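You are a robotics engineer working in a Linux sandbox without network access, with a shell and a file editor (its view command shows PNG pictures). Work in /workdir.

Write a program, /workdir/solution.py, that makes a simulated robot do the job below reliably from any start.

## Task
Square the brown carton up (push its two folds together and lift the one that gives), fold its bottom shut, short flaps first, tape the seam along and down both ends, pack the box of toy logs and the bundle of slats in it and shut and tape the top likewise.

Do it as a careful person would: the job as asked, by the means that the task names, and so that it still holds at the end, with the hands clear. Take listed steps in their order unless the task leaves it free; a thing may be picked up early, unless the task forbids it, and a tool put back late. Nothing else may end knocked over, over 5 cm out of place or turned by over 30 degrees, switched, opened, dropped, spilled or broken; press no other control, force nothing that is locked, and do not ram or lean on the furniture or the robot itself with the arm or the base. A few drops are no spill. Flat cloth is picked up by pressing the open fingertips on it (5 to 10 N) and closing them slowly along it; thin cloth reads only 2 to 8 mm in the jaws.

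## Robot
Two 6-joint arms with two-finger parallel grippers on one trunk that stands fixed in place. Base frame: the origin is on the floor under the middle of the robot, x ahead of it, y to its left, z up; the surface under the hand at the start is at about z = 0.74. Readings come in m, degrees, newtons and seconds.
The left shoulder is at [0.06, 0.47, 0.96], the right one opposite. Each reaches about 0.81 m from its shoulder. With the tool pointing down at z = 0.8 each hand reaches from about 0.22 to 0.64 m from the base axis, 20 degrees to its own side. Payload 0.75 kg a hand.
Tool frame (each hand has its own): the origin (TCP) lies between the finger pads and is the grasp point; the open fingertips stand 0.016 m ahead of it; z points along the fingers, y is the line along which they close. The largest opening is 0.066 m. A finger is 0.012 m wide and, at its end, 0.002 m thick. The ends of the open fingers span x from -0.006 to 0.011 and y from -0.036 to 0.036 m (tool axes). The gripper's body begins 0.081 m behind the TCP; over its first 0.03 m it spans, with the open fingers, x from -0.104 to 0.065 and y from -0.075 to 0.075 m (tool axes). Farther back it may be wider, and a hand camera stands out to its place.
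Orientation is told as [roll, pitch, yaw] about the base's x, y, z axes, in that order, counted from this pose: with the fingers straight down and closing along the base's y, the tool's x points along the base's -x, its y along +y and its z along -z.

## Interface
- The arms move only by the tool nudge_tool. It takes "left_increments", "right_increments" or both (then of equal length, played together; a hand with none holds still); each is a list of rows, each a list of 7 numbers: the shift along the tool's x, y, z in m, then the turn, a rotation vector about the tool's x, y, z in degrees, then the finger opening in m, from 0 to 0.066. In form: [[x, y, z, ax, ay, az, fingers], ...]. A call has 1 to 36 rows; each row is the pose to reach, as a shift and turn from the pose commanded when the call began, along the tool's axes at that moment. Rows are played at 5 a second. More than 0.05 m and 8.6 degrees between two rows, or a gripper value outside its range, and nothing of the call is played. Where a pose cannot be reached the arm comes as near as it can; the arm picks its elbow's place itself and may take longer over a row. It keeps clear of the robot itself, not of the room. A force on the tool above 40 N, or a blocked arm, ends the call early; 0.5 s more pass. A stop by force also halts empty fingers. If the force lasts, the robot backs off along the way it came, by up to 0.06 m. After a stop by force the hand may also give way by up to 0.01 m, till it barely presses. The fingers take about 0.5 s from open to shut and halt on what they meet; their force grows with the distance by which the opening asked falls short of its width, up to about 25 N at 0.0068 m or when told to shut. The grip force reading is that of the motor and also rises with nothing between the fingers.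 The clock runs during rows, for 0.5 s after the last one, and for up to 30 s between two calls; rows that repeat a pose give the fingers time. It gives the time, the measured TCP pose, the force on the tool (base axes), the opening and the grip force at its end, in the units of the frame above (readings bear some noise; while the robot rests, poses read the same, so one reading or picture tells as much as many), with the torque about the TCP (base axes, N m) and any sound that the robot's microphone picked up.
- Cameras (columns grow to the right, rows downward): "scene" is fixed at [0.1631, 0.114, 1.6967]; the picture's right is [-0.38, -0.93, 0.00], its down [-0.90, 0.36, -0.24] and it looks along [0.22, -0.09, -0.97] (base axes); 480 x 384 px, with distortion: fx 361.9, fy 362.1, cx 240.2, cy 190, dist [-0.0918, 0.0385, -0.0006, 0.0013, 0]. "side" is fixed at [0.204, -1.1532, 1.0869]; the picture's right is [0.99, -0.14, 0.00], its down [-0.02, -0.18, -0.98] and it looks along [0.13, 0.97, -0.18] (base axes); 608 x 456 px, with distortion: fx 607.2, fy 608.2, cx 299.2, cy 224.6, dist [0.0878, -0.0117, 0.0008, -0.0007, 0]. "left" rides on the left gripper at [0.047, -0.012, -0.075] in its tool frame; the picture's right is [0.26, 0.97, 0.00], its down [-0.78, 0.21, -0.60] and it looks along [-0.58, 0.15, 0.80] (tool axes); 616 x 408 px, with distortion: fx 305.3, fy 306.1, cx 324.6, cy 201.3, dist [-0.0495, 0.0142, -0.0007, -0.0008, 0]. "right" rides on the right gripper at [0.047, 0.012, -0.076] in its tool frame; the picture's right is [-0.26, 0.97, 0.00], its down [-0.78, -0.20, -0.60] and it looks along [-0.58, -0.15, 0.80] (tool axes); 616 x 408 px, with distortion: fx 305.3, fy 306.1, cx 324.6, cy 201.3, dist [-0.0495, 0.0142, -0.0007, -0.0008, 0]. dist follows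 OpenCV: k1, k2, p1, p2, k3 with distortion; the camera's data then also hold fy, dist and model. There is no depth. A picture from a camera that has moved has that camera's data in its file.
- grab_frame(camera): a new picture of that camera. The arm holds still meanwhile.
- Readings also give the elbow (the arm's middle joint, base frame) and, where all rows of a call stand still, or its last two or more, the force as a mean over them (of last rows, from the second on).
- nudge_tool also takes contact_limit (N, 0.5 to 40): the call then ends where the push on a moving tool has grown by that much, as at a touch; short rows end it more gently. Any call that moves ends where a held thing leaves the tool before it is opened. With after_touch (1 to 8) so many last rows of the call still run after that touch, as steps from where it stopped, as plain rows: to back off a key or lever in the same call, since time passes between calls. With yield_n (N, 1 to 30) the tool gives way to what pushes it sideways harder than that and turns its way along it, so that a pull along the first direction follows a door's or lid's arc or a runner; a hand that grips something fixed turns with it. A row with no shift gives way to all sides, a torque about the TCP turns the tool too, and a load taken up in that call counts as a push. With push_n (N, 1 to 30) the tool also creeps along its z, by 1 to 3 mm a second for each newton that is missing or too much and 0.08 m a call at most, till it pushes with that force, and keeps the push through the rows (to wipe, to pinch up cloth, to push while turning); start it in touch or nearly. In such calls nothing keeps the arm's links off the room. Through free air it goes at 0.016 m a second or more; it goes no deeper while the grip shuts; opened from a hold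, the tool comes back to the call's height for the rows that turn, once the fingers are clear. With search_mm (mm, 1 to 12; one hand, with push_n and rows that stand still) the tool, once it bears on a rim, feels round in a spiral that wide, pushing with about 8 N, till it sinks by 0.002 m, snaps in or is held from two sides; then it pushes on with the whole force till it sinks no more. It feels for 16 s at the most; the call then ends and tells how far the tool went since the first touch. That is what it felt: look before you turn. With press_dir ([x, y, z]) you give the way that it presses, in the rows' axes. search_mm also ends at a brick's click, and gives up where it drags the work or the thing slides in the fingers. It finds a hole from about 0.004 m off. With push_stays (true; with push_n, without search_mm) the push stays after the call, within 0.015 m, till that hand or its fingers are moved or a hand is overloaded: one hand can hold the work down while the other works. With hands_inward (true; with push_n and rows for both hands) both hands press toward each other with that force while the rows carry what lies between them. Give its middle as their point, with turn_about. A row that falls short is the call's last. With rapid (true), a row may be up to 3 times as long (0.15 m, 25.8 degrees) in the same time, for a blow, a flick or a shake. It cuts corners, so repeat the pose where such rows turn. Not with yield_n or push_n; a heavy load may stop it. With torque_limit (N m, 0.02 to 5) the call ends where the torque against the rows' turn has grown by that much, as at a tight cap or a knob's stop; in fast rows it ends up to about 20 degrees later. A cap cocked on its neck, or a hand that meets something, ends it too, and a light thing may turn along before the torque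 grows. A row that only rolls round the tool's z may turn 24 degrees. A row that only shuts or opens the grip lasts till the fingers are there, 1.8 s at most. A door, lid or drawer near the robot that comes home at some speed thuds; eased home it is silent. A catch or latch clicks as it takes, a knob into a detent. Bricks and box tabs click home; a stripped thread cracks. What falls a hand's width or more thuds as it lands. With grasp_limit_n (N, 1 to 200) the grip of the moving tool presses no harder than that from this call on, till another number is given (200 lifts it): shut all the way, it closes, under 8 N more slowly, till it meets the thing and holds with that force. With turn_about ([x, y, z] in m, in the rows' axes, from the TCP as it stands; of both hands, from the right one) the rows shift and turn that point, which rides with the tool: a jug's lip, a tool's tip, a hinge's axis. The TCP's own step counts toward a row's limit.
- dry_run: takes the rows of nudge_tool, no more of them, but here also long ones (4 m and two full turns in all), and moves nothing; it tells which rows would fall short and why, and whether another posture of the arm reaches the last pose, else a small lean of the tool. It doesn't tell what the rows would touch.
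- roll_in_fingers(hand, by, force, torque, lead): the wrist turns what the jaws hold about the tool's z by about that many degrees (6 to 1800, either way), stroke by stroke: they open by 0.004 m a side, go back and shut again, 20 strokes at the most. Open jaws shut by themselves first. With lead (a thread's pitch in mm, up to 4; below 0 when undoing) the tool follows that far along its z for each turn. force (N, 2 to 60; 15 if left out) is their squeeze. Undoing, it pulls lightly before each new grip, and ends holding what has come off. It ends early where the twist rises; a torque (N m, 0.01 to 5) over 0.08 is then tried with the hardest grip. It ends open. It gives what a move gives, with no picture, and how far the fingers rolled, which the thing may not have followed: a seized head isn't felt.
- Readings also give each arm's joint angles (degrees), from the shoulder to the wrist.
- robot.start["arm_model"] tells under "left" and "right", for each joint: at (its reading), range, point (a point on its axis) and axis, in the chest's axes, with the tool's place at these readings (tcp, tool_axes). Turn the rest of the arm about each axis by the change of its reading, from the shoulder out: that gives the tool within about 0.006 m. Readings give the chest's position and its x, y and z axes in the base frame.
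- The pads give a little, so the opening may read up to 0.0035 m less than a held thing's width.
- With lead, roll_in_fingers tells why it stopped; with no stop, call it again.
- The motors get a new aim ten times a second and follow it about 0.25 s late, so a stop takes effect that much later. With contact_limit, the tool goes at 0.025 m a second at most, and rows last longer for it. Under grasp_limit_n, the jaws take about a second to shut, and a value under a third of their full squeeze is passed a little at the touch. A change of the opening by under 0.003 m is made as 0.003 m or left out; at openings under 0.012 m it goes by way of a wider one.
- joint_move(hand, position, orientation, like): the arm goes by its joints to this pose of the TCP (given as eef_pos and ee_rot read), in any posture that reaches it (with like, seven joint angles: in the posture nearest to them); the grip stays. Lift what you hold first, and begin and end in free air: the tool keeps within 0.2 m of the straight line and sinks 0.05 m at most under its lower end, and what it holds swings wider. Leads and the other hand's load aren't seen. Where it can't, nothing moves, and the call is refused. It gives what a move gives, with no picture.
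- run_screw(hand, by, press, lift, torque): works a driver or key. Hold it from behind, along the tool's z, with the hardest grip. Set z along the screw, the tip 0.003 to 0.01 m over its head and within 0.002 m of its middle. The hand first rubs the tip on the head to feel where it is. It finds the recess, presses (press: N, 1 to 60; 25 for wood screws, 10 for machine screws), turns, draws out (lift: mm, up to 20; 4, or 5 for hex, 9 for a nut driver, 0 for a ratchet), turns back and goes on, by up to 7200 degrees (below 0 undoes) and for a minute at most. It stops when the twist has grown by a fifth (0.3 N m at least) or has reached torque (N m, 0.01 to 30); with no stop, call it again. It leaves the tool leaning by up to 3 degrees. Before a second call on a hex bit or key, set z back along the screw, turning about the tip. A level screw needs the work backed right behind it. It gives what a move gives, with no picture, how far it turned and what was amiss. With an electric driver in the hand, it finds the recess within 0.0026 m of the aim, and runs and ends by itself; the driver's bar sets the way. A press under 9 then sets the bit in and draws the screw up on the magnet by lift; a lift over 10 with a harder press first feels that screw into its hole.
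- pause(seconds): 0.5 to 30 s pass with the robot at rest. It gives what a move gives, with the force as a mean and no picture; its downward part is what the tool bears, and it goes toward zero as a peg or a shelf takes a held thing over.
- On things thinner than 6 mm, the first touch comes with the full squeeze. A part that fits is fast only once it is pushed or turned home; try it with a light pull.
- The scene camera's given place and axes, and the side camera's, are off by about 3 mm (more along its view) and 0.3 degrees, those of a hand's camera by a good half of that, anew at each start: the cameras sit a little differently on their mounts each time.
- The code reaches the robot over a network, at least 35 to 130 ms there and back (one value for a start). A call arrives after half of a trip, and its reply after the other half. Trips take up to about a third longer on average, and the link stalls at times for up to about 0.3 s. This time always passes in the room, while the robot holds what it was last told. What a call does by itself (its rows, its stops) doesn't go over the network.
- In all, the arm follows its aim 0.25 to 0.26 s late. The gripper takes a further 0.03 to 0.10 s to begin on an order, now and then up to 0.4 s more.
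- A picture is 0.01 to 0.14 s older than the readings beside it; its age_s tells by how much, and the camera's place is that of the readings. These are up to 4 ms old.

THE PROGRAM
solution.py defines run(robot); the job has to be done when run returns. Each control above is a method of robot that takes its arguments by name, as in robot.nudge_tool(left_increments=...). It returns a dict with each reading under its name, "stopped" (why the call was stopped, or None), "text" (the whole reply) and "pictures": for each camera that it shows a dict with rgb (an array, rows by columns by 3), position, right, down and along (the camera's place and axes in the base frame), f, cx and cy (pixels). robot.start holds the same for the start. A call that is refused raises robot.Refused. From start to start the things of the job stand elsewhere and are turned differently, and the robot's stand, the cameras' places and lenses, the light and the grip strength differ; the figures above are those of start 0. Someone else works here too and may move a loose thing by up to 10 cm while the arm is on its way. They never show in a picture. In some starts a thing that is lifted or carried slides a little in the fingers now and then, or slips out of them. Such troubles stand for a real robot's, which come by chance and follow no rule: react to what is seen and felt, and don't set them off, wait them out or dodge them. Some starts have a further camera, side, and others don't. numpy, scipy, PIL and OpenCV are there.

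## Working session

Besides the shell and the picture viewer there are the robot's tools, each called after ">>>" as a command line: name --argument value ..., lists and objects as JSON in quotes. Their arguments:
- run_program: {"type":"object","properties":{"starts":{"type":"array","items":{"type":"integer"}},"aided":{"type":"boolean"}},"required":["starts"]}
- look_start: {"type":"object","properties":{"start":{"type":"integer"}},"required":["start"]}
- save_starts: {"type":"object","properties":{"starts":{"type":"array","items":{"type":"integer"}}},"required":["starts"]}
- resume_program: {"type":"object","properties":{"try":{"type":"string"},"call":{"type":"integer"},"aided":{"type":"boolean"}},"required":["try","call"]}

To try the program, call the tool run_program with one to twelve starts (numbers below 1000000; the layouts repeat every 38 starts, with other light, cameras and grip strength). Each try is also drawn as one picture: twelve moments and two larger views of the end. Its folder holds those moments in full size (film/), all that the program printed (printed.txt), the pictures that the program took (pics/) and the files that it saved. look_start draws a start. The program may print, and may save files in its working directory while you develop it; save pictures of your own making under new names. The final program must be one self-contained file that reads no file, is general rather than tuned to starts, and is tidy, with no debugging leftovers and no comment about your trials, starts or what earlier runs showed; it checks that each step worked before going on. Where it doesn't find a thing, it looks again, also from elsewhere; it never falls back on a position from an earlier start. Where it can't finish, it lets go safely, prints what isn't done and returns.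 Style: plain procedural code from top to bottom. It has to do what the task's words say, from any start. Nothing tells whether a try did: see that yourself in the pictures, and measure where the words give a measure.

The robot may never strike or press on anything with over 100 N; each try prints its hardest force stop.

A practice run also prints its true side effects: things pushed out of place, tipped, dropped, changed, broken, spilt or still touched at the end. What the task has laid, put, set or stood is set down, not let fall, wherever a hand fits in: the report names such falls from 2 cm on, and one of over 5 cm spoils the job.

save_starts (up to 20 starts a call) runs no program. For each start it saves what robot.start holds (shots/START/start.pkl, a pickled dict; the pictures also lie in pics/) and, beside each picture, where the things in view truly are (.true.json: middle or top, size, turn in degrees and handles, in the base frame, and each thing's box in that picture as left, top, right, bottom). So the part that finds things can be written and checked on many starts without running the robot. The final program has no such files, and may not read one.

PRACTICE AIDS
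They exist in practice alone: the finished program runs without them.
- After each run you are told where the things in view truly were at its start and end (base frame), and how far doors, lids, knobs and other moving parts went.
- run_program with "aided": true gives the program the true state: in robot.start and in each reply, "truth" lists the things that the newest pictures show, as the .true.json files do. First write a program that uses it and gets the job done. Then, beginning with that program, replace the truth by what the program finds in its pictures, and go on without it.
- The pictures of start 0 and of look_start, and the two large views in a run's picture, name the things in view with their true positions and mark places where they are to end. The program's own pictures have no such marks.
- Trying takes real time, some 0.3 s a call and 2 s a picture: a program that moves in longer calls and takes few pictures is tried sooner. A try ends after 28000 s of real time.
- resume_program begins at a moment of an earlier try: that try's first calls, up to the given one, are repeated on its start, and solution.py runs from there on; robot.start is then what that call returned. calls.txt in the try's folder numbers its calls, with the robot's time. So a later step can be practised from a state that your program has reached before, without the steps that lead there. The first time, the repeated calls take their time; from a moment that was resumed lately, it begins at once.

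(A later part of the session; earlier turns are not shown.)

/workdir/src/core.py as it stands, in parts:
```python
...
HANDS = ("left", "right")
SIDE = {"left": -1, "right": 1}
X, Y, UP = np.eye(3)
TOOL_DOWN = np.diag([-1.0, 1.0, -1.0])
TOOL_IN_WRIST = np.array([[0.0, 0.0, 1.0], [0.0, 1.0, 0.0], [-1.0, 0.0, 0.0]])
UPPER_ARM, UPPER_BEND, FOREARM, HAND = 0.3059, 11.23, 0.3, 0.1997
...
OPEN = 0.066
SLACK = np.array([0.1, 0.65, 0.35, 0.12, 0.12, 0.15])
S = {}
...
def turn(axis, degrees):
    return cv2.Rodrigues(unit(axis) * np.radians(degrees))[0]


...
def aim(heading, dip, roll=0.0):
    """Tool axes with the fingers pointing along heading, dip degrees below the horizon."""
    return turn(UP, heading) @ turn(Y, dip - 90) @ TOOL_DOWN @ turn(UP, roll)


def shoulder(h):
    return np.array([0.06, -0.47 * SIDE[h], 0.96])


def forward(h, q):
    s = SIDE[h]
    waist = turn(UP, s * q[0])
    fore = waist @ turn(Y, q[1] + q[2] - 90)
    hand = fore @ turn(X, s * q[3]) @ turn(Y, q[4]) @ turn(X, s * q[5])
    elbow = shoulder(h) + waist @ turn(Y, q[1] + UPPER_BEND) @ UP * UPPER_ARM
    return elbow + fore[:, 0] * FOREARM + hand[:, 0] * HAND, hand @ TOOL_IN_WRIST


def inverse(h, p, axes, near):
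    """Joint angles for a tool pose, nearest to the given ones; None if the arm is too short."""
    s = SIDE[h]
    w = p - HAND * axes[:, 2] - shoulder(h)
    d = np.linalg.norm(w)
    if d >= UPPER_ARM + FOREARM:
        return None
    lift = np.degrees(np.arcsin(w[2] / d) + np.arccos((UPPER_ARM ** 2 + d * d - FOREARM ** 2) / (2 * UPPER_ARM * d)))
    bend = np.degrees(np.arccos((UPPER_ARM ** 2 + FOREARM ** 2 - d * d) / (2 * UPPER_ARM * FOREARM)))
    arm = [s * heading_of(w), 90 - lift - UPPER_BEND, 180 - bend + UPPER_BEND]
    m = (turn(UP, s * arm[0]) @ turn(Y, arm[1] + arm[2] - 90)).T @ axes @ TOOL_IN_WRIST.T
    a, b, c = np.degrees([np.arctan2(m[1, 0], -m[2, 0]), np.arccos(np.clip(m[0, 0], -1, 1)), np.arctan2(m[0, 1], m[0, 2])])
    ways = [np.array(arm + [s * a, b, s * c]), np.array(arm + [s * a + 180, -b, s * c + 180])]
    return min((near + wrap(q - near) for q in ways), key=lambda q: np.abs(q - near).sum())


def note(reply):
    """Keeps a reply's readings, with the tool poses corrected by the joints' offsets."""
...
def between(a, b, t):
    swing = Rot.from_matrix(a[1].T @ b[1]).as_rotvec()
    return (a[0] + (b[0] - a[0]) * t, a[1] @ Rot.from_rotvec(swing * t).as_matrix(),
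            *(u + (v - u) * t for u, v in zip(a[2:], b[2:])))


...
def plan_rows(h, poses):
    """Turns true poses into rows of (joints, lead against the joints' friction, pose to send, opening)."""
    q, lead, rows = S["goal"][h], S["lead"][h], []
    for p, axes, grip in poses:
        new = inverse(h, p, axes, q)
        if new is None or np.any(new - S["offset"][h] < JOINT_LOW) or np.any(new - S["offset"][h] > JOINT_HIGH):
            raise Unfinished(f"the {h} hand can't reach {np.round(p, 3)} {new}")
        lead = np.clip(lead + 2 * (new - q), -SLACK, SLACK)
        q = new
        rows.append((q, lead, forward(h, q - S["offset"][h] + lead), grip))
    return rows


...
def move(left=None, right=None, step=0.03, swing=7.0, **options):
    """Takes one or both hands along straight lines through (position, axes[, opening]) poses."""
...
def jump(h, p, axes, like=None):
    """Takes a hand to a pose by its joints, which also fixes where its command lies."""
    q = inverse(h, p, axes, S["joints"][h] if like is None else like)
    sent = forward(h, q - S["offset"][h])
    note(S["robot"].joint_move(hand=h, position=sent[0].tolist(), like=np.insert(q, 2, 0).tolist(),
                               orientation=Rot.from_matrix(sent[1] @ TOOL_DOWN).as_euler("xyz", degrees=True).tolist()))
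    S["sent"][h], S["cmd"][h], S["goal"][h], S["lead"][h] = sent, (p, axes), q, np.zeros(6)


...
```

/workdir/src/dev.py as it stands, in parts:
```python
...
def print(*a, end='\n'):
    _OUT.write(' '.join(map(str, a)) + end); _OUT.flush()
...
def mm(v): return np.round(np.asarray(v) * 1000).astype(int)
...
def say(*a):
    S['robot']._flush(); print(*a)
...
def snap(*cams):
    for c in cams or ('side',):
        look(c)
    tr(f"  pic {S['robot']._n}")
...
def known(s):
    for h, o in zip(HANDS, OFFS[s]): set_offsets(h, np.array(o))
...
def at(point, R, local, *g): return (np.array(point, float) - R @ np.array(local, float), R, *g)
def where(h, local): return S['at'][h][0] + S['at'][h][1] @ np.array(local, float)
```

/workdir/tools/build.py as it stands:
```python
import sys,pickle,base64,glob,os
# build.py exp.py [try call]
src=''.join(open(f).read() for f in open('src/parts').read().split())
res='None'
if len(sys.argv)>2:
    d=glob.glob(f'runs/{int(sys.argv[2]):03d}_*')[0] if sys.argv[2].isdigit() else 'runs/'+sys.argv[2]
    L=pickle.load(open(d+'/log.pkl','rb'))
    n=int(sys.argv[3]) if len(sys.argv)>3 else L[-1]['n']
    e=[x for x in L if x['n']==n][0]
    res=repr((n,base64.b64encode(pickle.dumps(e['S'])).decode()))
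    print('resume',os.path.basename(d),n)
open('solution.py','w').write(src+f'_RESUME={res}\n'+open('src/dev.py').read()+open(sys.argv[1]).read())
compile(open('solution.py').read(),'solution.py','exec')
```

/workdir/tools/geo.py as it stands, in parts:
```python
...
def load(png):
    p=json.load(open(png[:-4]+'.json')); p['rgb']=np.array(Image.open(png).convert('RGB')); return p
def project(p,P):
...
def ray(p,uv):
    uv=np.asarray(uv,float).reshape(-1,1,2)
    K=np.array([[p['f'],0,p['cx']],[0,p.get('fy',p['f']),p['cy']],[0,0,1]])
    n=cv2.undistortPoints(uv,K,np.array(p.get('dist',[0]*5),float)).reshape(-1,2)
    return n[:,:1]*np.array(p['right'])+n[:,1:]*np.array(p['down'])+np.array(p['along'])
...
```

>>> resume_program --try "008_start2" --call 21 --aided true

```text
start 2: the program ran to its end; ended at 23 s after 12 calls; force stops 1, the hardest at 40 N; side effects: order carton right is still touched; order carton left is still touched; picture: runs/009_start2/film.png
truly, at the start (base frame, m): brown carton middle [0.437, -0.01, 0.742], turned -90.0 degrees; box of toy logs middle [0.446, 0.238, 0.761], turned 2.0 degrees; brown carton inside top [0.397, -0.01, 0.813], turned -90.0 degrees; bundle of slats middle [0.542, 0.18, 0.755], turned 0.0 degrees; brown carton front bottom flap middle [0.356, -0.01, 0.742], turned to 0.0 degrees (shut 90.0, open 0.0); brown carton left bottom flap middle [0.36, 0.025, 0.748], turned to 0.0 degrees (shut 90.0, open 0.0); brown carton back bottom flap middle [0.356, -0.15, 0.751], turned to 0.0 degrees (shut 90.0, open 0.0); brown carton left wall middle [0.437, 0.025, 0.748], turned to 2.0 degrees (shut 90.0, open 0.0); brown carton back wall middle [0.437, -0.15, 0.751], turned to 178.0 degrees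 (shut 90.0, open 0.0); brown carton left top flap middle [0.514, 0.025, 0.748], turned to 0.0 degrees (shut 90.0, open 0.0); brown carton front top flap middle [0.518, -0.01, 0.742], turned to 0.0 degrees (shut 90.0, open 0.0); brown carton back top flap middle [0.518, -0.15, 0.751], turned to 0.0 degrees (shut 90.0, open 0.0); red tape gun middle [0.456, -0.364, 0.769], turned 0.0 degrees; carton leaflet middle [0.741, -0.08, 0.873], turned -90.0 degrees
truly, at the end (base frame, m): brown carton middle [0.446, -0.003, 0.747], turned -89.0 degrees; box of toy logs middle [0.446, 0.238, 0.761], turned 2.0 degrees; brown carton inside top [0.406, 0.001, 0.819], turned -89.0 degrees; bundle of slats middle [0.542, 0.18, 0.755], turned 0.0 degrees; brown carton left wall middle [0.445, 0.033, 0.752], turned to 2.0 degrees (shut 90.0, open 0.0); brown carton back wall middle [0.448, -0.142, 0.764], turned to 178.0 degrees (shut 90.0, open 0.0); brown carton left top flap middle [0.522, 0.034, 0.752], turned to 0.0 degrees (shut 90.0, open 0.0); brown carton left bottom flap middle [0.367, 0.031, 0.752], turned to 0.0 degrees (shut 90.0, open 0.0); brown carton back top flap middle [0.53, -0.14, 0.764], turned to 0.0 degrees (shut 90.0, open 0.0); brown carton back bottom flap middle [0.367, -0.143, 0.764], turned to 0.0 degrees (shut 90.0, open 0.0); brown carton front top flap middle [0.527, -0.001, 0.748], turned to -0.0 degrees (shut 90.0, open 0.0); brown carton front bottom flap middle [0.364, -0.004, 0.747], turned to 0.1 degrees (shut 90.0, open 0.0); red tape gun middle [0.456, -0.365, 0.769], turned 0.0 degrees; carton leaflet middle [0.741, -0.08, 0.873], turned -90.0 degrees
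truly, parts that move: brown carton front bottom flap turns from 90 (shut) to 0 (open) degrees: 0 at the start, 0 to 0.1 on the way, 0.1 at the end; brown carton left bottom flap turns from 90 (shut) to 0 (open) degrees: 0 at the start, 0 to 0 on the way, 0 at the end; brown carton back bottom flap turns from 90 (shut) to 0 (open) degrees: 0 at the start, 0 to 0 on the way, 0 at the end; brown carton left wall turns from 90 (shut) to 0 (open) degrees: 2 at the start, 2 to 2 on the way, 2 at the end; brown carton back wall turns from 90 (shut) to 0 (open) degrees: 178 at the start, 178 to 178 on the way, 178 at the end; brown carton left top flap turns from 90 (shut) to 0 (open) degrees: 0 at the start, 0 to 0 on the way, 0 at the end; brown carton front top flap turns from 90 (shut) to 0 (open) degrees: 0 at the start, 0 to 0 on the way, -0 at the end; brown carton back top flap turns from 90 (shut) to 0 (open) degrees: 0 at the start, 0 to 0 on the way, 0 at the end
```

```bash
cd /workdir; cat runs/009*/log.txt
```

```text
#22 t18 | l [441 104 762] e[-2 12 -11] a2.2 F[-12 17  8] w66.1 | r [444 -223 782] e[-1 -20 -19] a2.7 F[-4 -15 -2] w66.1
[441 110 744] [ 441 -250  756]
  pic 23 Bb=0 Fb=0.1 Lb=0 Bt=0 Ft=0 Lt=0 Bw=178 Lw=2 | carton [0.439, -0.003, 0.746] y-90.0 t3 | pe gun [0.456, -0.365, 0.769] y0.0 t0 
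#24 t19 | l [442 104 762] e[-1 16 -11] a2.6 F[-14 22 11] w66.1 | r [447 -222 783] e[1 -23 -17] a2.6 F[-7 -20  1] w66.1
[442 111 744] [ 444 -249  757]
  pic 25 Bb=0 Fb=0.1 Lb=0 Bt=0 Ft=-0 Lt=0 Bw=178 Lw=2 | carton [0.44, -0.003, 0.747] y-89.0 t3 | pe gun [0.456, -0.365, 0.769] y0.0 t0 
#26 t20 | l [443 104 762] e[1 20 -11] a3.1 F[-15 28 13] w66.1 | r [450 -222 785] e[4 -28 -15] a2.6 F[-9 -24  3] w66.1
[443 111 744] [ 447 -249  759]
  pic 27 Bb=0 Fb=0.1 Lb=0 Bt=0 Ft=-0 Lt=0 Bw=178 Lw=2 | carton [0.443, -0.002, 0.747] y-89.0 t3 | pe gun [0.456, -0.365, 0.769] y0.0 t0 
#28 t21 | l [445 104 762] e[2 24 -11] a3.3 F[-17 30 16] w66.1 | r [453 -221 784] e[7 -33 -16] a3.0 F[-8 -28  4] w66.1
[445 110 744] [ 450 -249  759]
  pic 29 Bb=0 Fb=0.1 Lb=0 Bt=0 Ft=-0 Lt=0 Bw=178 Lw=2 | carton [0.444, -0.002, 0.747] y-89.0 t3 | pe gun [0.456, -0.365, 0.769] y0.0 t0 
#30 t22 | l [446 103 763] e[0 0 0] a0.1 F[4 0 4] w66.1 | r [454 -222 784] e[0 0 0] a0.1 F[0 -1 -1] w66.1 stopped in row 2 (left hand): the force on the tool passed its limit at 40 N (the readings are from after the stop); the commanded pose is now the measured one
[446 110 744] [ 451 -249  758]
  pic 31 Bb=0 Fb=0.1 Lb=0 Bt=0 Ft=-0 Lt=0 Bw=178 Lw=2 | carton [0.446, -0.003, 0.747] y-89.0 t3 | pe gun [0.456, -0.365, 0.769] y0.0 t0 
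  pic 33 Bb=0 Fb=0.1 Lb=0 Bt=0 Ft=-0 Lt=0 Bw=178 Lw=2 | carton [0.446, -0.003, 0.747] y-89.0 t3 | pe gun [0.456, -0.365, 0.769] y0.0 t0 
```

```bash
cd /workdir; python3 - <<'E'
import sys;sys.path.insert(0,'tools')
from geo import *
exec(open('src/core.py').read())
np.set_printoptions(precision=4,suppress=True)
L=pickle.load(open('runs/008_start2/log.pkl','rb'))
e=[x for x in L if x['n']==12][0]
p=load('runs/008_start2/p0012_left.png')
P,R=e['S']['read']['left']
o=R.T@(np.array(p['position'])-P); print(o,e['S']['width'])
def on(uv,y):
    r=R.T@ray(p,[uv])[0]; return o+r*(y-o[1])/r[1]
im=cv2.imread('runs/008_start2/p0012_left.png')
im=(255*(im/255.)**0.45).astype(np.uint8); im=cv2.resize(im,None,fx=2.4,fy=2.4,interpolation=cv2.INTER_CUBIC)
for y in (-0.033,0.033):
  for x in np.arange(-0.03,0.021,0.01):
    for z in np.arange(-0.044,0.017,0.01):
        uv=project(p,P+R@np.array([x,y,z]))*2.4+0.7
        if np.all(np.abs(uv)<3000):
            cv2.circle(im,tuple(int(v) for v in uv),2,(0,255,255) if abs(x)<1e-6 else (0,0,255),-1)
cv2.imwrite('v/a.png',im)
for uv,y in (((227,103.3),-0.033),((225.7,133.3),-0.033),((180,218),-0.033),((421.7,155),0.033),((412.3,176.7),0.033),((428,258),0.033)): print(on(uv,y))
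E
```

```text
[ 0.0471 -0.0123 -0.0756] {'left': 0.0661, 'right': 0.0655}
[ 0.0094 -0.033   0.0161]
[-0.0014 -0.033   0.0177]
[-0.0046 -0.033  -0.022 ]
[0.0076 0.033  0.0182]
[-0.0008  0.033   0.0171]
[-0.0079  0.033  -0.0156]
```

View /workdir/v/a.png

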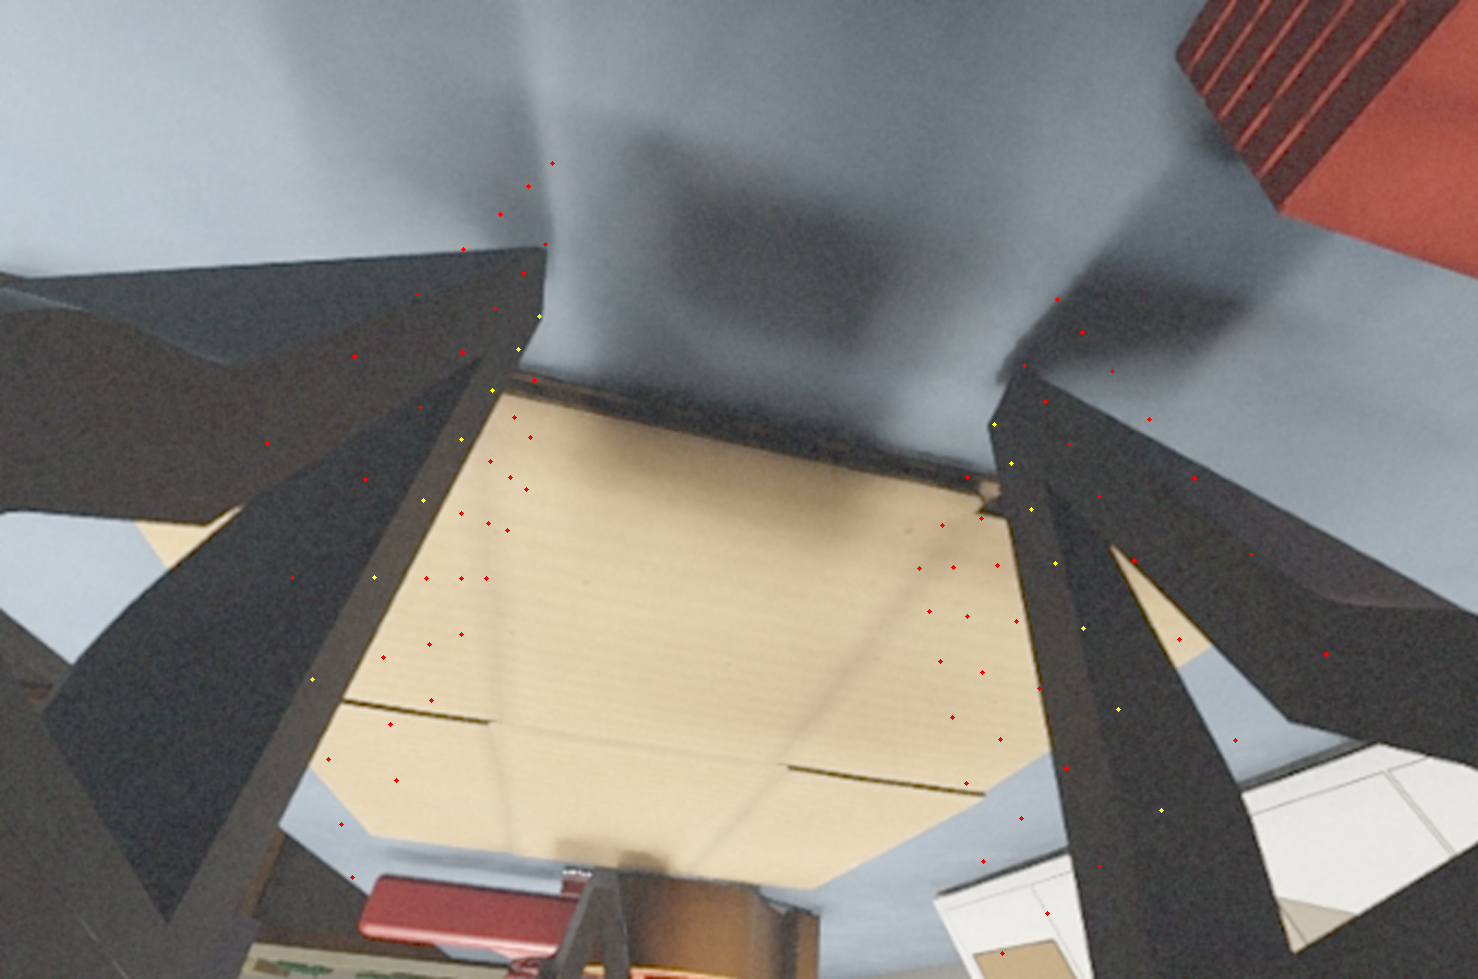

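```bash
cd /workdir; cat > exp/e6.py <<'E'
def experiment():
    SLACK[:]=0
    rng=np.random.default_rng(int(S['at']['left'][0][0]*1e4))
    for h in HANDS: jump(h,np.array([0.38,-SIDE[h]*0.25,0.98]),aim(0,80))
    for k in range(70):
        g={}
        for h in HANDS:
            s=-SIDE[h]
            for t in range(1000):
                if k%4 in (0,1):
                    p=np.array([rng.uniform(0.28,0.52),s*rng.uniform(0.10,0.42),rng.uniform(0.9,1.1)])
                    R=aim(-s*rng.uniform(-10,90),rng.uniform(0,90),rng.uniform(-90,90))
                else:
                    p=S['cmd'][h][0]+rng.normal(size=3)*(0.012 if k%4==2 else 0.003); R=S['cmd'][h][1]
                try:
                    rows=plan_rows(h,[(*between(S['cmd'][h],(p,R),t),OPEN) for t in np.linspace(0.1,1,10)])
                    if min(r[0][4] for r in rows)>12: break
                except Unfinished: pass
            g[h]=(p,R)
        r=move(step=0.035,**g)
        if r['stopped'] or any('out of reach' in k for k in r):
            for h in HANDS: jump(h,np.array([0.38,-SIDE[h]*0.25,0.98]),aim(0,80))
        if k%10==9: note(S['robot'].pause(seconds=1))
E
python3 tools/build.py exp/e6.py
```

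```text
(no output)
```

>>> run_program --starts '[2,4,23]' --aided true

```text
start 2: the program ran to its end; ended at 167 s after 79 calls; force stops 0; side effects: none; picture: runs/010_start2/film.png
truly, at the start (base frame, m): brown carton middle [0.437, -0.01, 0.742], turned -90.0 degrees; box of toy logs middle [0.446, 0.238, 0.761], turned 2.0 degrees; brown carton inside top [0.397, -0.01, 0.813], turned -90.0 degrees; bundle of slats middle [0.542, 0.18, 0.755], turned 0.0 degrees; brown carton front bottom flap middle [0.356, -0.01, 0.742], turned to 0.0 degrees (shut 90.0, open 0.0); brown carton left bottom flap middle [0.36, 0.025, 0.748], turned to 0.0 degrees (shut 90.0, open 0.0); brown carton back bottom flap middle [0.356, -0.15, 0.751], turned to 0.0 degrees (shut 90.0, open 0.0); brown carton left wall middle [0.437, 0.025, 0.748], turned to 2.0 degrees (shut 90.0, open 0.0); brown carton back wall middle [0.437, -0.15, 0.751], turned to 178.0 degrees (shut 90.0, open 0.0); brown carton left top flap middle [0.514, 0.025, 0.748], turned to 0.0 degrees (shut 90.0, open 0.0); brown carton front top flap middle [0.518, -0.01, 0.742], turned to 0.0 degrees (shut 90.0, open 0.0); brown carton back top flap middle [0.518, -0.15, 0.751], turned to 0.0 degrees (shut 90.0, open 0.0); red tape gun middle [0.456, -0.364, 0.769], turned 0.0 degrees; carton leaflet middle [0.741, -0.08, 0.873], turned -90.0 degrees
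truly, at the end (base frame, m): brown carton middle [0.437, -0.01, 0.742], turned -90.0 degrees; box of toy logs middle [0.446, 0.238, 0.761], turned 2.0 degrees; brown carton inside top [0.397, -0.01, 0.813], turned -90.0 degrees; bundle of slats middle [0.542, 0.18, 0.755], turned 0.0 degrees; red tape gun middle [0.456, -0.364, 0.769], turned 0.0 degrees; brown carton left wall middle [0.437, 0.025, 0.748], turned to 2.0 degrees (shut 90.0, open 0.0); brown carton left bottom flap middle [0.36, 0.025, 0.748], turned to 0.0 degrees (shut 90.0, open 0.0); brown carton left top flap middle [0.514, 0.025, 0.748], turned to 0.0 degrees (shut 90.0, open 0.0); brown carton right wall middle [0.437, -0.185, 0.744], turned to 2.0 degrees (shut 90.0, open 0.0); brown carton right top flap middle [0.515, -0.185, 0.744], turned to -0.0 degrees (shut 90.0, open 0.0); brown carton front bottom flap middle [0.356, -0.01, 0.742], turned to 0.0 degrees (shut 90.0, open 0.0); brown carton back wall middle [0.437, -0.15, 0.751], turned to 178.0 degrees (shut 90.0, open 0.0); brown carton front top flap middle [0.518, -0.01, 0.742], turned to 0.0 degrees (shut 90.0, open 0.0); brown carton back top flap middle [0.518, -0.15, 0.751], turned to 0.0 degrees (shut 90.0, open 0.0); brown carton back bottom flap middle [0.356, -0.15, 0.751], turned to 0.0 degrees (shut 90.0, open 0.0); carton leaflet middle [0.741, -0.08, 0.873], turned -90.0 degrees
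truly, parts that move: brown carton front bottom flap turns from 90 (shut) to 0 (open) degrees: 0 at the start, 0 to 0 on the way, 0 at the end; brown carton left bottom flap turns from 90 (shut) to 0 (open) degrees: 0 at the start, 0 to 0 on the way, 0 at the end; brown carton back bottom flap turns from 90 (shut) to 0 (open) degrees: 0 at the start, 0 to 0 on the way, 0 at the end; brown carton left wall turns from 90 (shut) to 0 (open) degrees: 2 at the start, 2 to 2 on the way, 2 at the end; brown carton back wall turns from 90 (shut) to 0 (open) degrees: 178 at the start, 178 to 178 on the way, 178 at the end; brown carton left top flap turns from 90 (shut) to 0 (open) degrees: 0 at the start, 0 to 0 on the way, 0 at the end; brown carton front top flap turns from 90 (shut) to 0 (open) degrees: 0 at the start, 0 to 0 on the way, 0 at the end; brown carton back top flap turns from 90 (shut) to 0 (open) degrees: 0 at the start, 0 to 0 on the way, 0 at the end

start 4: the program ran to its end; ended at 172 s after 79 calls; force stops 0; side effects: none; picture: runs/010_start4/film.png
truly, at the start (base frame, m): brown carton middle [0.465, -0.077, 0.742], turned -105.0 degrees; box of toy logs middle [0.419, 0.133, 0.761], turned -147.0 degrees; brown carton inside top [0.427, -0.067, 0.813], turned -105.0 degrees; bundle of slats middle [0.667, 0.146, 0.755], turned 178.0 degrees; brown carton back bottom flap middle [0.35, -0.191, 0.751], turned to 0.0 degrees (shut 90.0, open 0.0); brown carton front bottom flap middle [0.387, -0.056, 0.742], turned to 0.0 degrees (shut 90.0, open 0.0); brown carton left bottom flap middle [0.4, -0.023, 0.748], turned to 0.0 degrees (shut 90.0, open 0.0); brown carton right bottom flap middle [0.345, -0.226, 0.744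], turned to -0.0 degrees (shut 90.0, open 0.0); brown carton back wall middle [0.429, -0.212, 0.751], turned to 178.0 degrees (shut 90.0, open 0.0); brown carton left wall middle [0.474, -0.043, 0.748], turned to 2.0 degrees (shut 90.0, open 0.0); brown carton back top flap middle [0.507, -0.234, 0.751], turned to 0.0 degrees (shut 90.0, open 0.0); brown carton front top flap middle [0.544, -0.099, 0.742], turned to 0.0 degrees (shut 90.0, open 0.0); brown carton left top flap middle [0.549, -0.064, 0.748], turned to 0.0 degrees (shut 90.0, open 0.0); red tape gun middle [0.462, -0.408, 0.769], turned -1.0 degrees; carton leaflet middle [0.741, -0.13, 0.873], turned -90.0 degrees
truly, at the end (base frame, m): brown carton middle [0.465, -0.077, 0.742], turned -105.0 degrees; box of toy logs middle [0.419, 0.133, 0.761], turned -147.0 degrees; brown carton inside top [0.427, -0.067, 0.813], turned -105.0 degrees; bundle of slats middle [0.667, 0.146, 0.755], turned 178.0 degrees; brown carton back bottom flap middle [0.35, -0.191, 0.751], turned to 0.0 degrees (shut 90.0, open 0.0); brown carton right bottom flap middle [0.345, -0.226, 0.744], turned to -0.0 degrees (shut 90.0, open 0.0); brown carton back wall middle [0.429, -0.212, 0.751], turned to 178.0 degrees (shut 90.0, open 0.0); brown carton front bottom flap middle [0.387, -0.056, 0.742], turned to 0.0 degrees (shut 90.0, open 0.0); brown carton left bottom flap middle [0.4, -0.023, 0.748], turned to 0.0 degrees (shut 90.0, open 0.0); brown carton left wall middle [0.474, -0.043, 0.748], turned to 2.0 degrees (shut 90.0, open 0.0); brown carton back top flap middle [0.507, -0.234, 0.751], turned to 0.0 degrees (shut 90.0, open 0.0); brown carton front top flap middle [0.544, -0.099, 0.742], turned to 0.0 degrees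 (shut 90.0, open 0.0); brown carton left top flap middle [0.549, -0.064, 0.748], turned to 0.0 degrees (shut 90.0, open 0.0); red tape gun middle [0.462, -0.408, 0.769], turned -1.0 degrees; carton leaflet middle [0.741, -0.13, 0.873], turned -90.0 degrees
truly, parts that move: brown carton back bottom flap turns from 90 (shut) to 0 (open) degrees: 0 at the start, 0 to 0 on the way, 0 at the end; brown carton front bottom flap turns from 90 (shut) to 0 (open) degrees: 0 at the start, 0 to 0 on the way, 0 at the end; brown carton left bottom flap turns from 90 (shut) to 0 (open) degrees: 0 at the start, 0 to 0 on the way, 0 at the end; brown carton right bottom flap turns from 90 (shut) to 0 (open) degrees: -0 at the start, -0 to -0 on the way, -0 at the end; brown carton back wall turns from 90 (shut) to 0 (open) degrees: 178 at the start, 178 to 178 on the way, 178 at the end; brown carton left wall turns from 90 (shut) to 0 (open) degrees: 2 at the start, 2 to 2 on the way, 2 at the end; brown carton back top flap turns from 90 (shut) to 0 (open) degrees: 0 at the start, 0 to 0 on the way, 0 at the end; brown carton front top flap turns from 90 (shut) to 0 (open) degrees: 0 at the start, 0 to 0 on the way, 0 at the end

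start 23: the program ran to its end; ended at 168 s after 79 calls; force stops 0; side effects: none; picture: runs/010_start23/film.png
truly, at the start (base frame, m): brown carton middle [0.459, 0.027, 0.742], turned -85.0 degrees; box of toy logs middle [0.336, 0.201, 0.761], turned 15.0 degrees; brown carton inside top [0.419, 0.023, 0.813], turned -85.0 degrees; bundle of slats middle [0.505, 0.199, 0.755], turned -165.0 degrees; brown carton back bottom flap middle [0.391, -0.12, 0.751], turned to 0.0 degrees (shut 90.0, open 0.0); brown carton back wall middle [0.472, -0.113, 0.751], turned to 178.0 degrees (shut 90.0, open 0.0); brown carton front bottom flap middle [0.378, 0.019, 0.742], turned to 0.0 degrees (shut 90.0, open 0.0); brown carton left bottom flap middle [0.378, 0.054, 0.748], turned to 0.0 degrees (shut 90.0, open 0.0); brown carton left wall middle [0.455, 0.062, 0.748], turned to 2.0 degrees (shut 90.0, open 0.0); brown carton back top flap middle [0.553, -0.105, 0.751], turned to 0.0 degrees (shut 90.0, open 0.0); brown carton left top flap middle [0.532, 0.069, 0.748], turned to 0.0 degrees (shut 90.0, open 0.0); brown carton front top flap middle [0.54, 0.034, 0.742], turned to 0.0 degrees (shut 90.0, open 0.0); red tape gun middle [0.466, -0.391, 0.769], turned 4.0 degrees; carton leaflet middle [0.73, 0.004, 0.873], turned -91.0 degrees
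truly, at the end (base frame, m): brown carton middle [0.459, 0.027, 0.742], turned -85.0 degrees; box of toy logs middle [0.336, 0.201, 0.761], turned 15.0 degrees; brown carton inside top [0.419, 0.023, 0.813], turned -85.0 degrees; bundle of slats middle [0.505, 0.199, 0.755], turned -165.0 degrees; brown carton right wall middle [0.475, -0.148, 0.744], turned to 2.0 degrees (shut 90.0, open 0.0); brown carton right top flap middle [0.552, -0.14, 0.744], turned to -0.0 degrees (shut 90.0, open 0.0); brown carton back wall middle [0.472, -0.113, 0.751], turned to 178.0 degrees (shut 90.0, open 0.0); brown carton back top flap middle [0.553, -0.105, 0.751], turned to 0.0 degrees (shut 90.0, open 0.0); brown carton back bottom flap middle [0.391, -0.12, 0.751], turned to 0.0 degrees (shut 90.0, open 0.0); red tape gun middle [0.466, -0.391, 0.769], turned 4.0 degrees; brown carton left bottom flap middle [0.378, 0.054, 0.748], turned to 0.0 degrees (shut 90.0, open 0.0); brown carton front top flap middle [0.54, 0.034, 0.742], turned to 0.0 degrees (shut 90.0, open 0.0); brown carton front bottom flap middle [0.378, 0.019, 0.742], turned to 0.0 degrees (shut 90.0, open 0.0); brown carton left wall middle [0.455, 0.062, 0.748], turned to 2.0 degrees (shut 90.0, open 0.0); carton leaflet middle [0.73, 0.004, 0.873], turned -91.0 degrees; brown carton left top flap middle [0.532, 0.069, 0.748], turned to 0.0 degrees (shut 90.0, open 0.0)
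truly, parts that move: brown carton back bottom flap turns from 90 (shut) to 0 (open) degrees: 0 at the start, 0 to 0 on the way, 0 at the end; brown carton back wall turns from 90 (shut) to 0 (open) degrees: 178 at the start, 178 to 178 on the way, 178 at the end; brown carton front bottom flap turns from 90 (shut) to 0 (open) degrees: 0 at the start, 0 to 0 on the way, 0 at the end; brown carton left bottom flap turns from 90 (shut) to 0 (open) degrees: 0 at the start, 0 to 0 on the way, 0 at the end; brown carton left wall turns from 90 (shut) to 0 (open) degrees: 2 at the start, 2 to 2 on the way, 2 at the end; brown carton back top flap turns from 90 (shut) to 0 (open) degrees: 0 at the start, 0 to 0 on the way, 0 at the end; brown carton left top flap turns from 90 (shut) to 0 (open) degrees: 0 at the start, 0 to 0 on the way, 0 at the end; brown carton front top flap turns from 90 (shut) to 0 (open) degrees: 0 at the start, 0 to 0 on the way, 0 at the end
```

```bash
cd /workdir; cat > tools/servo2.py <<'E'
import pickle,sys,glob
exec(open('src/core.py').read())
from scipy.optimize import least_squares
np.set_printoptions(precision=3,suppress=True,linewidth=200)
def feats(h,q):
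    s=SIDE[h]; waist=turn(UP,s*q[0]); fore=waist@turn(Y,q[1]+q[2]-90); f2=fore@turn(X,s*q[3]); hand=f2@turn(Y,q[4])@turn(X,s*q[5])
    u=waist@turn(Y,q[1]+UPPER_BEND)@UP
    ax=[s*UP,waist[:,1],waist[:,1],s*fore[:,0],f2[:,1],s*hand[:,0]]
    v=[u,fore[:,0],hand[:,0],hand[:,2]]
    return np.array([[np.cross(x,-UP)@a for x in v] for a in ax])
out={}
for d in sorted(glob.glob('runs/010_*')):
    L=pickle.load(open(d+'/log.pkl','rb'))
    for h in HANDS:
        seq=[]; sent=None; q=None
        for e in L:
            if e['name']=='joint_move':
                if e['kw']['hand']==h: sent=e['S']['sent'][h]; q=e['S']['goal'][h]; seq.append(('j',q,e['S']['joints'][h]))
            elif e['name']=='nudge_tool':
                qs=[]
                for r in e['kw'][h+'_increments']:
                    q=inverse(h,sent[0]+sent[1]@r[:3],sent[1]@Rot.from_rotvec(r[3:6],degrees=True).as_matrix(),q); qs.append(q)
                sent=e['S']['sent'][h]; seq.append(('n',np.array(qs),e['S']['joints'][h]))
        Q=np.concatenate([np.atleast_2d(s[1]) for s in seq]); idx=np.cumsum([len(np.atleast_2d(s[1])) for s in seq])-1
        M=np.array([s[2] for s in seq]); F=np.array([feats(h,q) for q in Q])
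        mask=np.array([[0,0,0,0],[1,1,1,0],[0,1,1,0],[0,0,1,1],[0,0,1,1],[0,0,0,1]],bool)
        print(d[5:],h)
        for j in range(6):
            Fj=F[:,j][:,mask[j]]
            def sim(x):
                g=Fj@x[3:]; t=Q[:,j]+g+x[2]; b=x[0]+x[1]*np.abs(g); a=t[0]; o=[]
                for k in range(len(t)):
                    a=np.clip(a,t[k]-b[k],t[k]+b[k]); o.append(a)
                return np.array(o)[idx]-M[:,j]
            r=least_squares(lambda x:sim(x)[1:],[0.3,0,0]+[0.3]*Fj.shape[1],loss='soft_l1',f_scale=0.1)
            print('  ',j,r.x,'rms %.3f'%np.sqrt(np.mean(sim(r.x)[1:]**2)),'raw %.2f'%np.std(Q[idx,j]-M[:,j]))
E
python3 tools/servo2.py
```

```text
010_start2 left
   0 [0.213 0.    0.029] rms 0.170 raw 0.26
   1 [0.556 1.085 0.6   0.651 0.169 0.043] rms 0.179 raw 0.69
   2 [ 0.123  0.495 -0.361  0.851 -0.15 ] rms 0.261 raw 0.56
   3 [ 0.122  0.633 -0.035  0.381  0.029] rms 0.222 raw 0.38
   4 [ 0.327 -0.532 -0.003  0.264 -0.02 ] rms 0.212 raw 0.37
   5 [0.23  1.049 0.029 0.08 ] rms 0.244 raw 0.35
010_start2 right
   0 [0.159 0.13  0.019] rms 0.137 raw 0.22
   1 [0.476 0.535 0.07  1.014 0.78  0.152] rms 0.165 raw 0.83
   2 [ 0.63  -0.791  0.428 -0.05  -0.146] rms 0.166 raw 0.56
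   3 [ 0.131  1.256  0.092  0.44  -0.038] rms 0.244 raw 0.44
   4 [ 0.2    0.759 -0.037  0.232  0.087] rms 0.190 raw 0.37
   5 [ 0.175  0.496 -0.056  0.238] rms 0.315 raw 0.40
010_start23 left
   0 [0.148 0.    0.021] rms 0.157 raw 0.21
   1 [ 0.219  0.627 -0.14   1.114  0.879  0.149] rms 0.136 raw 0.81
   2 [ 0.65  -0.87   0.183  0.175  0.034] rms 0.160 raw 0.51
   3 [ 0.144  0.25  -0.061  0.566 -0.023] rms 0.353 raw 0.44
   4 [ 0.168  0.794 -0.06   0.263  0.093] rms 0.168 raw 0.36
   5 [ 0.196  4.012  0.007 -0.015] rms 0.372 raw 0.42
010_start23 right
   0 [ 0.228  0.    -0.016] rms 0.127 raw 0.26
   1 [0.155 0.775 0.004 1.184 0.817 0.105] rms 0.137 raw 0.78
   2 [ 0.668 -1.523  0.249  0.002  0.215] rms 0.197 raw 0.56
   3 [ 0.139  0.007 -0.04   0.372  0.039] rms 0.231 raw 0.33
   4 [ 0.34   0.297 -0.065  0.147  0.119] rms 0.183 raw 0.41
   5 [ 0.277 -0.964  0.02  -0.053] rms 0.258 raw 0.36
010_start4 left
   0 [0.178 0.    0.044] rms 0.104 raw 0.20
   1 [0.514 0.619 0.217 0.874 0.536 0.098] rms 0.095 raw 0.77
   2 [ 0.446  1.505  0.312  0.134 -0.087] rms 0.128 raw 0.59
   3 [ 0.026  0.912 -0.034  0.468 -0.012] rms 0.299 raw 0.39
   4 [ 0.248  0.295 -0.007  0.175  0.057] rms 0.183 raw 0.34
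   5 [  0.102 828.497  -0.027   0.   ] rms 0.228 raw 0.28
010_start4 right
   0 [ 0.174  0.001 -0.003] rms 0.150 raw 0.23
   1 [ 0.524  0.493 -0.082  0.845  0.892  0.203] rms 0.127 raw 0.91
   2 [0.16  2.176 0.255 0.155 0.046] rms 0.140 raw 0.51
   3 [ 0.165  0.065  0.021  0.643 -0.065] rms 0.383 raw 0.51
   4 [ 0.185  0.906 -0.019  0.297  0.023] rms 0.194 raw 0.38
   5 [ 0.234  0.413 -0.025  0.313] rms 0.333 raw 0.44
```

```bash
cd /workdir; cat > tools/servo3.py <<'E'
import pickle,sys,glob
exec(open('src/core.py').read())
np.set_printoptions(precision=3,suppress=True,linewidth=200)
def frame(h,q):
    s=SIDE[h]; waist=turn(UP,s*q[0]); fore=waist@turn(Y,q[1]+q[2]-90); f2=fore@turn(X,s*q[3]); hand=f2@turn(Y,q[4])@turn(X,s*q[5])
    u=waist@turn(Y,q[1]+UPPER_BEND)@UP
    ax=np.array([s*UP,waist[:,1],waist[:,1],s*fore[:,0],f2[:,1],s*hand[:,0]])
    el=shoulder(h)+u*UPPER_ARM; w=el+fore[:,0]*FOREARM
    pts=np.array([shoulder(h),shoulder(h),el,w,w,w])
    v=[u,fore[:,0],hand[:,0],hand[:,2]]
    return ax,pts,w+hand[:,0]*HAND,np.array([[np.cross(x,-UP)@a for x in v] for a in ax])
mask=np.array([[0,0,0,0],[1,1,1,1],[0,1,1,1],[0,0,1,1],[0,0,1,1],[0,0,0,1]],bool)
for d in sorted(glob.glob('runs/010_*'))[:2]:
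    L=pickle.load(open(d+'/log.pkl','rb'))
    for h in HANDS:
        T=[];E=[];F=[]
        for e in L[2:]:
            s=e['S']; q=s['joints'][h]; ax,pts,tcp,f=frame(h,q)
            T.append([a@(np.cross(tcp-p,s['force'][h])+s['moment'][h]) for a,p in zip(ax,pts)]); E.append(q-s['goal'][h]); F.append(f)
        T,E,F=map(np.array,(T,E,F)); print(d,h)
        for j in range(6):
            A=np.c_[T[:,j],np.ones(len(T)),F[:,j][:,mask[j]]]
            x=np.linalg.lstsq(A,E[:,j],rcond=None)[0]; print('  ',j,x,'res %.3f'%np.std(A@x-E[:,j]),'T',np.percentile(T[:,j],[5,25,75,95]))
E
python3 tools/servo3.py
```

```text
runs/010_start2 left
   0 [ 0.148 -0.005] res 0.239 T [-0.937 -0.342  0.283  0.762]
   1 [ 0.141  1.658 -0.544 -1.309  0.265 -0.093] res 0.596 T [-1.44  -0.197  1.055  2.191]
   2 [ 0.203 -0.083  0.542 -0.236  0.063] res 0.227 T [-2.425 -1.366  2.983  3.688]
   3 [-0.021 -0.03   0.586  0.044] res 0.296 T [-0.508 -0.23   0.218  0.521]
   4 [-0.122 -0.043  0.422 -0.014] res 0.291 T [-1.472 -0.444  1.455  2.227]
   5 [-1.265 -0.004 -0.002] res 0.352 T [-0.052 -0.022  0.038  0.062]
runs/010_start2 right
   0 [0.113 0.048] res 0.198 T [-1.017 -0.368  0.4    0.906]
   1 [ 0.041  0.473  0.097  0.089 -0.218  0.353] res 0.783 T [-1.468 -0.587  0.935  2.086]
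   2 [ 0.208  0.416 -0.143 -0.194  0.106] res 0.206 T [-2.937 -1.84   2.87   4.271]
   3 [-0.451  0.06   0.793 -0.118] res 0.329 T [-0.405 -0.13   0.256  0.582]
   4 [-0.072  0.052  0.472 -0.169] res 0.310 T [-2.069 -0.778  1.512  2.928]
   5 [-3.713 -0.125 -0.003] res 0.365 T [-0.064 -0.04   0.015  0.072]
runs/010_start23 left
   0 [ 0.051 -0.007] res 0.209 T [-0.975 -0.355  0.421  1.215]
   1 [ 0.154 -0.824  0.131  1.185  0.51   0.561] res 0.687 T [-1.297 -0.146  0.911  1.926]
   2 [ 0.206  0.135  0.236 -0.013  0.051] res 0.192 T [-2.923 -1.614  2.368  3.075]
   3 [-0.231  0.017  0.61  -0.032] res 0.368 T [-0.668 -0.178  0.227  0.529]
   4 [-0.083 -0.104  0.246  0.14 ] res 0.289 T [-1.912 -0.647  1.102  1.659]
   5 [-0.16  -0.017 -0.276] res 0.389 T [-0.051 -0.02   0.024  0.06 ]
runs/010_start23 right
   0 [ 0.113 -0.019] res 0.234 T [-1.354 -0.421  0.269  1.243]
   1 [ 0.318  1.046 -0.737 -0.49   0.418  0.019] res 0.670 T [-1.478 -0.451  1.023  1.898]
   2 [ 0.231  0.237  0.132  0.219 -0.232] res 0.204 T [-2.649 -1.442  2.931  3.836]
   3 [-0.016 -0.015  0.448 -0.025] res 0.277 T [-0.703 -0.274  0.138  0.626]
   4 [-0.069 -0.118  0.391  0.125] res 0.334 T [-1.736 -0.757  1.488  2.21 ]
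   5 [ 0.912 -0.014 -0.025] res 0.357 T [-0.046 -0.022  0.031  0.055]
```

```bash
cd /workdir; python3 - <<'E'
s=open('tools/servo2.py').read()
i=s.index("        mask=np.array")
s=s[:i]+'''        out[d,h]=(Q,idx,M,F)
mask=np.array([[0,0,0,0],[1,1,1,0],[0,1,1,0],[0,0,1,0],[0,0,1,0],[0,0,0,1]],bool)
res={}
for j in range(6):
    def sim(x,k):
        Q,idx,M,F=out[k]
        g=F[:,j][:,mask[j]]@x[2:]; t=Q[:,j]+g; b=x[0]+x[1]*np.abs(g)*(j==1); a=t[0]; o=[]
        for i in range(len(t)):
            a=min(max(a,t[i]-b[i]),t[i]+b[i]); o.append(a)
        return (np.array(o)[idx]-M[:,j])[1:]
    r=least_squares(lambda x:np.concatenate([sim(x,k) for k in out]),[0.3,0]+[0.3]*mask[j].sum(),loss='soft_l1',f_scale=0.1)
    print(j,r.x,[round(float(np.sqrt(np.mean(sim(r.x,k)**2))),2) for k in out],[round(float(np.mean(sim(r.x,k))),2) for k in out])
    for k in out: res[k,j]=sim(r.x,k)
for k in out:
    M=out[k][2][1:]; d=np.array([res[k,j] for j in range(6)]).T
    e=np.array([forward(k[1],m+x)[0]-forward(k[1],m)[0] for m,x in zip(M,d)])*1000
    print(k,e.mean(0),e.std(0),np.abs(e).max(0))
print(np.corrcoef(d.T))
'''
open('tools/servo4.py','w').write(s)
E
python3 tools/servo4.py
```

```text
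0 [0.179 0.   ] [0.17, 0.14, 0.16, 0.14, 0.11, 0.15] [-0.03, -0.02, -0.0, 0.01, -0.05, 0.0]
1 [0.325 0.656 1.055 0.754 0.181] [0.19, 0.19, 0.15, 0.15, 0.11, 0.18] [0.02, -0.07, 0.03, -0.03, 0.03, 0.01]
2 [0.517 3.055 0.401 0.035] [0.28, 0.19, 0.16, 0.22, 0.16, 0.15] [-0.03, 0.03, 0.02, -0.0, -0.04, -0.04]
3 [ 0.168 -0.208  0.545] [0.23, 0.29, 0.35, 0.24, 0.3, 0.39] [0.04, -0.07, 0.0, 0.03, 0.0, 0.01]
4 [ 0.291 -0.001  0.29 ] [0.21, 0.19, 0.18, 0.2, 0.19, 0.21] [0.03, 0.01, 0.04, 0.03, -0.01, 0.03]
5 [ 0.227 -0.376  0.066] [0.25, 0.33, 0.38, 0.26, 0.23, 0.35] [-0.01, 0.09, 0.05, -0.01, 0.01, 0.02]
('runs/010_start2', 'left') [ 0.183  0.243 -0.083] [0.965 0.908 0.984] [2.596 2.341 3.431]
('runs/010_start2', 'right') [ 0.02  -0.362  0.321] [0.657 0.706 0.888] [1.662 2.413 2.592]
('runs/010_start23', 'left') [-0.116 -0.022 -0.181] [0.568 0.618 1.002] [1.686 1.551 2.655]
('runs/010_start23', 'right') [-0.14   0.016  0.211] [0.742 0.647 1.08 ] [2.357 2.14  2.981]
('runs/010_start4', 'left') [0.231 0.045 0.008] [0.604 0.524 0.737] [1.694 1.358 1.671]
('runs/010_start4', 'right') [0.198 0.097 0.319] [0.646 0.602 1.034] [1.698 1.295 2.746]
[[ 1.    -0.168  0.081  0.293  0.048  0.01 ]
 [-0.168  1.    -0.448 -0.238  0.591  0.334]
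 [ 0.081 -0.448  1.    -0.005 -0.514 -0.094]
 [ 0.293 -0.238 -0.005  1.    -0.086 -0.813]
 [ 0.048  0.591 -0.514 -0.086  1.     0.252]
 [ 0.01   0.334 -0.094 -0.813  0.252  1.   ]]
```

```bash
cd /workdir; python3 - <<'E'
s=open('src/core.py').read()
s=s.replace("SLACK = np.array([0.1, 0.65, 0.35, 0.12, 0.12, 0.15])","""SLACK = np.array([0.17, 0.3, 0.48, 0.15, 0.27, 0.2])
SAG = np.array([[0, 0, 0], [1.055, 0.754, 0.181], [0, 0.401, 0.035], [0, 0, 0.545], [0, 0, 0.29], [0, 0, 0]])""")
a=s.index("def forward(h, q):"); b=s.index("def inverse(")
s=s[:a]+'''def links(h, q):
    """The axes of the six joints, the directions of upper arm, forearm and hand, and the tool's axes."""
    s = SIDE[h]
    waist = turn(UP, s * q[0])
    fore = waist @ turn(Y, q[1] + q[2] - 90) @ turn(X, s * q[3])
    hand = fore @ turn(Y, q[4]) @ turn(X, s * q[5])
    joints = np.array([s * UP, waist[:, 1], waist[:, 1], s * fore[:, 0], fore[:, 1], s * hand[:, 0]])
    return joints, np.array([waist @ turn(Y, q[1] + UPPER_BEND) @ UP, fore[:, 0], hand[:, 0]]), hand @ TOOL_IN_WRIST


def forward(h, q):
    _, limbs, axes = links(h, q)
    return shoulder(h) + np.array([UPPER_ARM, FOREARM, HAND]) @ limbs, axes


def sag(h, q):
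    """By how many degrees each joint gives under the arm's weight."""
    joints, limbs, _ = links(h, q)
    return np.sum(joints * np.cross(UP, SAG @ limbs), axis=1)


'''+s[b:]
s=s.replace('''        lead = np.clip(lead + 2 * (new - q), -SLACK, SLACK)
        q = new
        rows.append((q, lead, forward(h, q - S["offset"][h] + lead), grip))''','''        give = sag(h, new)
        slack = SLACK + np.eye(6)[1] * 0.6 * abs(give[1])
        lead = np.clip(lead + 8 * (new - q), -slack, slack)
        q = new
        rows.append((q, lead, forward(h, q - S["offset"][h] - give + lead), grip))''')
s=s.replace("sent = forward(h, q - S[\"offset\"][h])","sent = forward(h, q - S[\"offset\"][h] - sag(h, q))")
open('src/core.py','w').write(s)
E
cat > exp/e7.py <<'E'
def experiment():
    known(2)
    c=np.array([0.437,-0.01,0.74])
    RL=turn(X,-25)@TOOL_DOWN; RR=turn(X,12)@TOOL_DOWN
    TL=(0.003,0.034,0.016); TR=(0.003,-0.034,0.016)
    pl=c+Y*(0.105+0.015); pr=c-Y*(0.245+0.018)
    W=lambda: say('   ',mm(where('left',TL)),mm(where('right',TR)))
    jump('left',*at(pl+UP*0.15,RL,TL)); jump('right',*at(pr+UP*0.15,RR,TR))
    move(left=at(pl+UP*0.02,RL,TL),right=at(pr+UP*0.02,RR,TR)); W()
    for z in (0.008,0.004,0.0,-0.004):
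        move(left=at(pl+UP*z,RL,TL),right=at(pr+UP*z,RR,TR),step=0.004); W()
    move(left=at(c+Y*0.108-UP*0.003,RL,TL),right=at(pr+UP*0.0095,RR,TR),step=0.004); W()
    for y in (0.245,0.238,0.231,0.224):
        move(right=at(c-Y*y+UP*0.0095,RR,TR),step=0.004); W(); snap('side')
    snap('left','right')
    for y,z in ((0.224,0.02),(0.217,0.025),(0.21,0.03)):
        move(right=at(c-Y*y+UP*z,RR,TR),left=at(c+Y*0.1-UP*0.003,RL,TL),step=0.004); W(); snap('side')
E
python3 tools/build.py exp/e7.py
```

```text
(no output)
```

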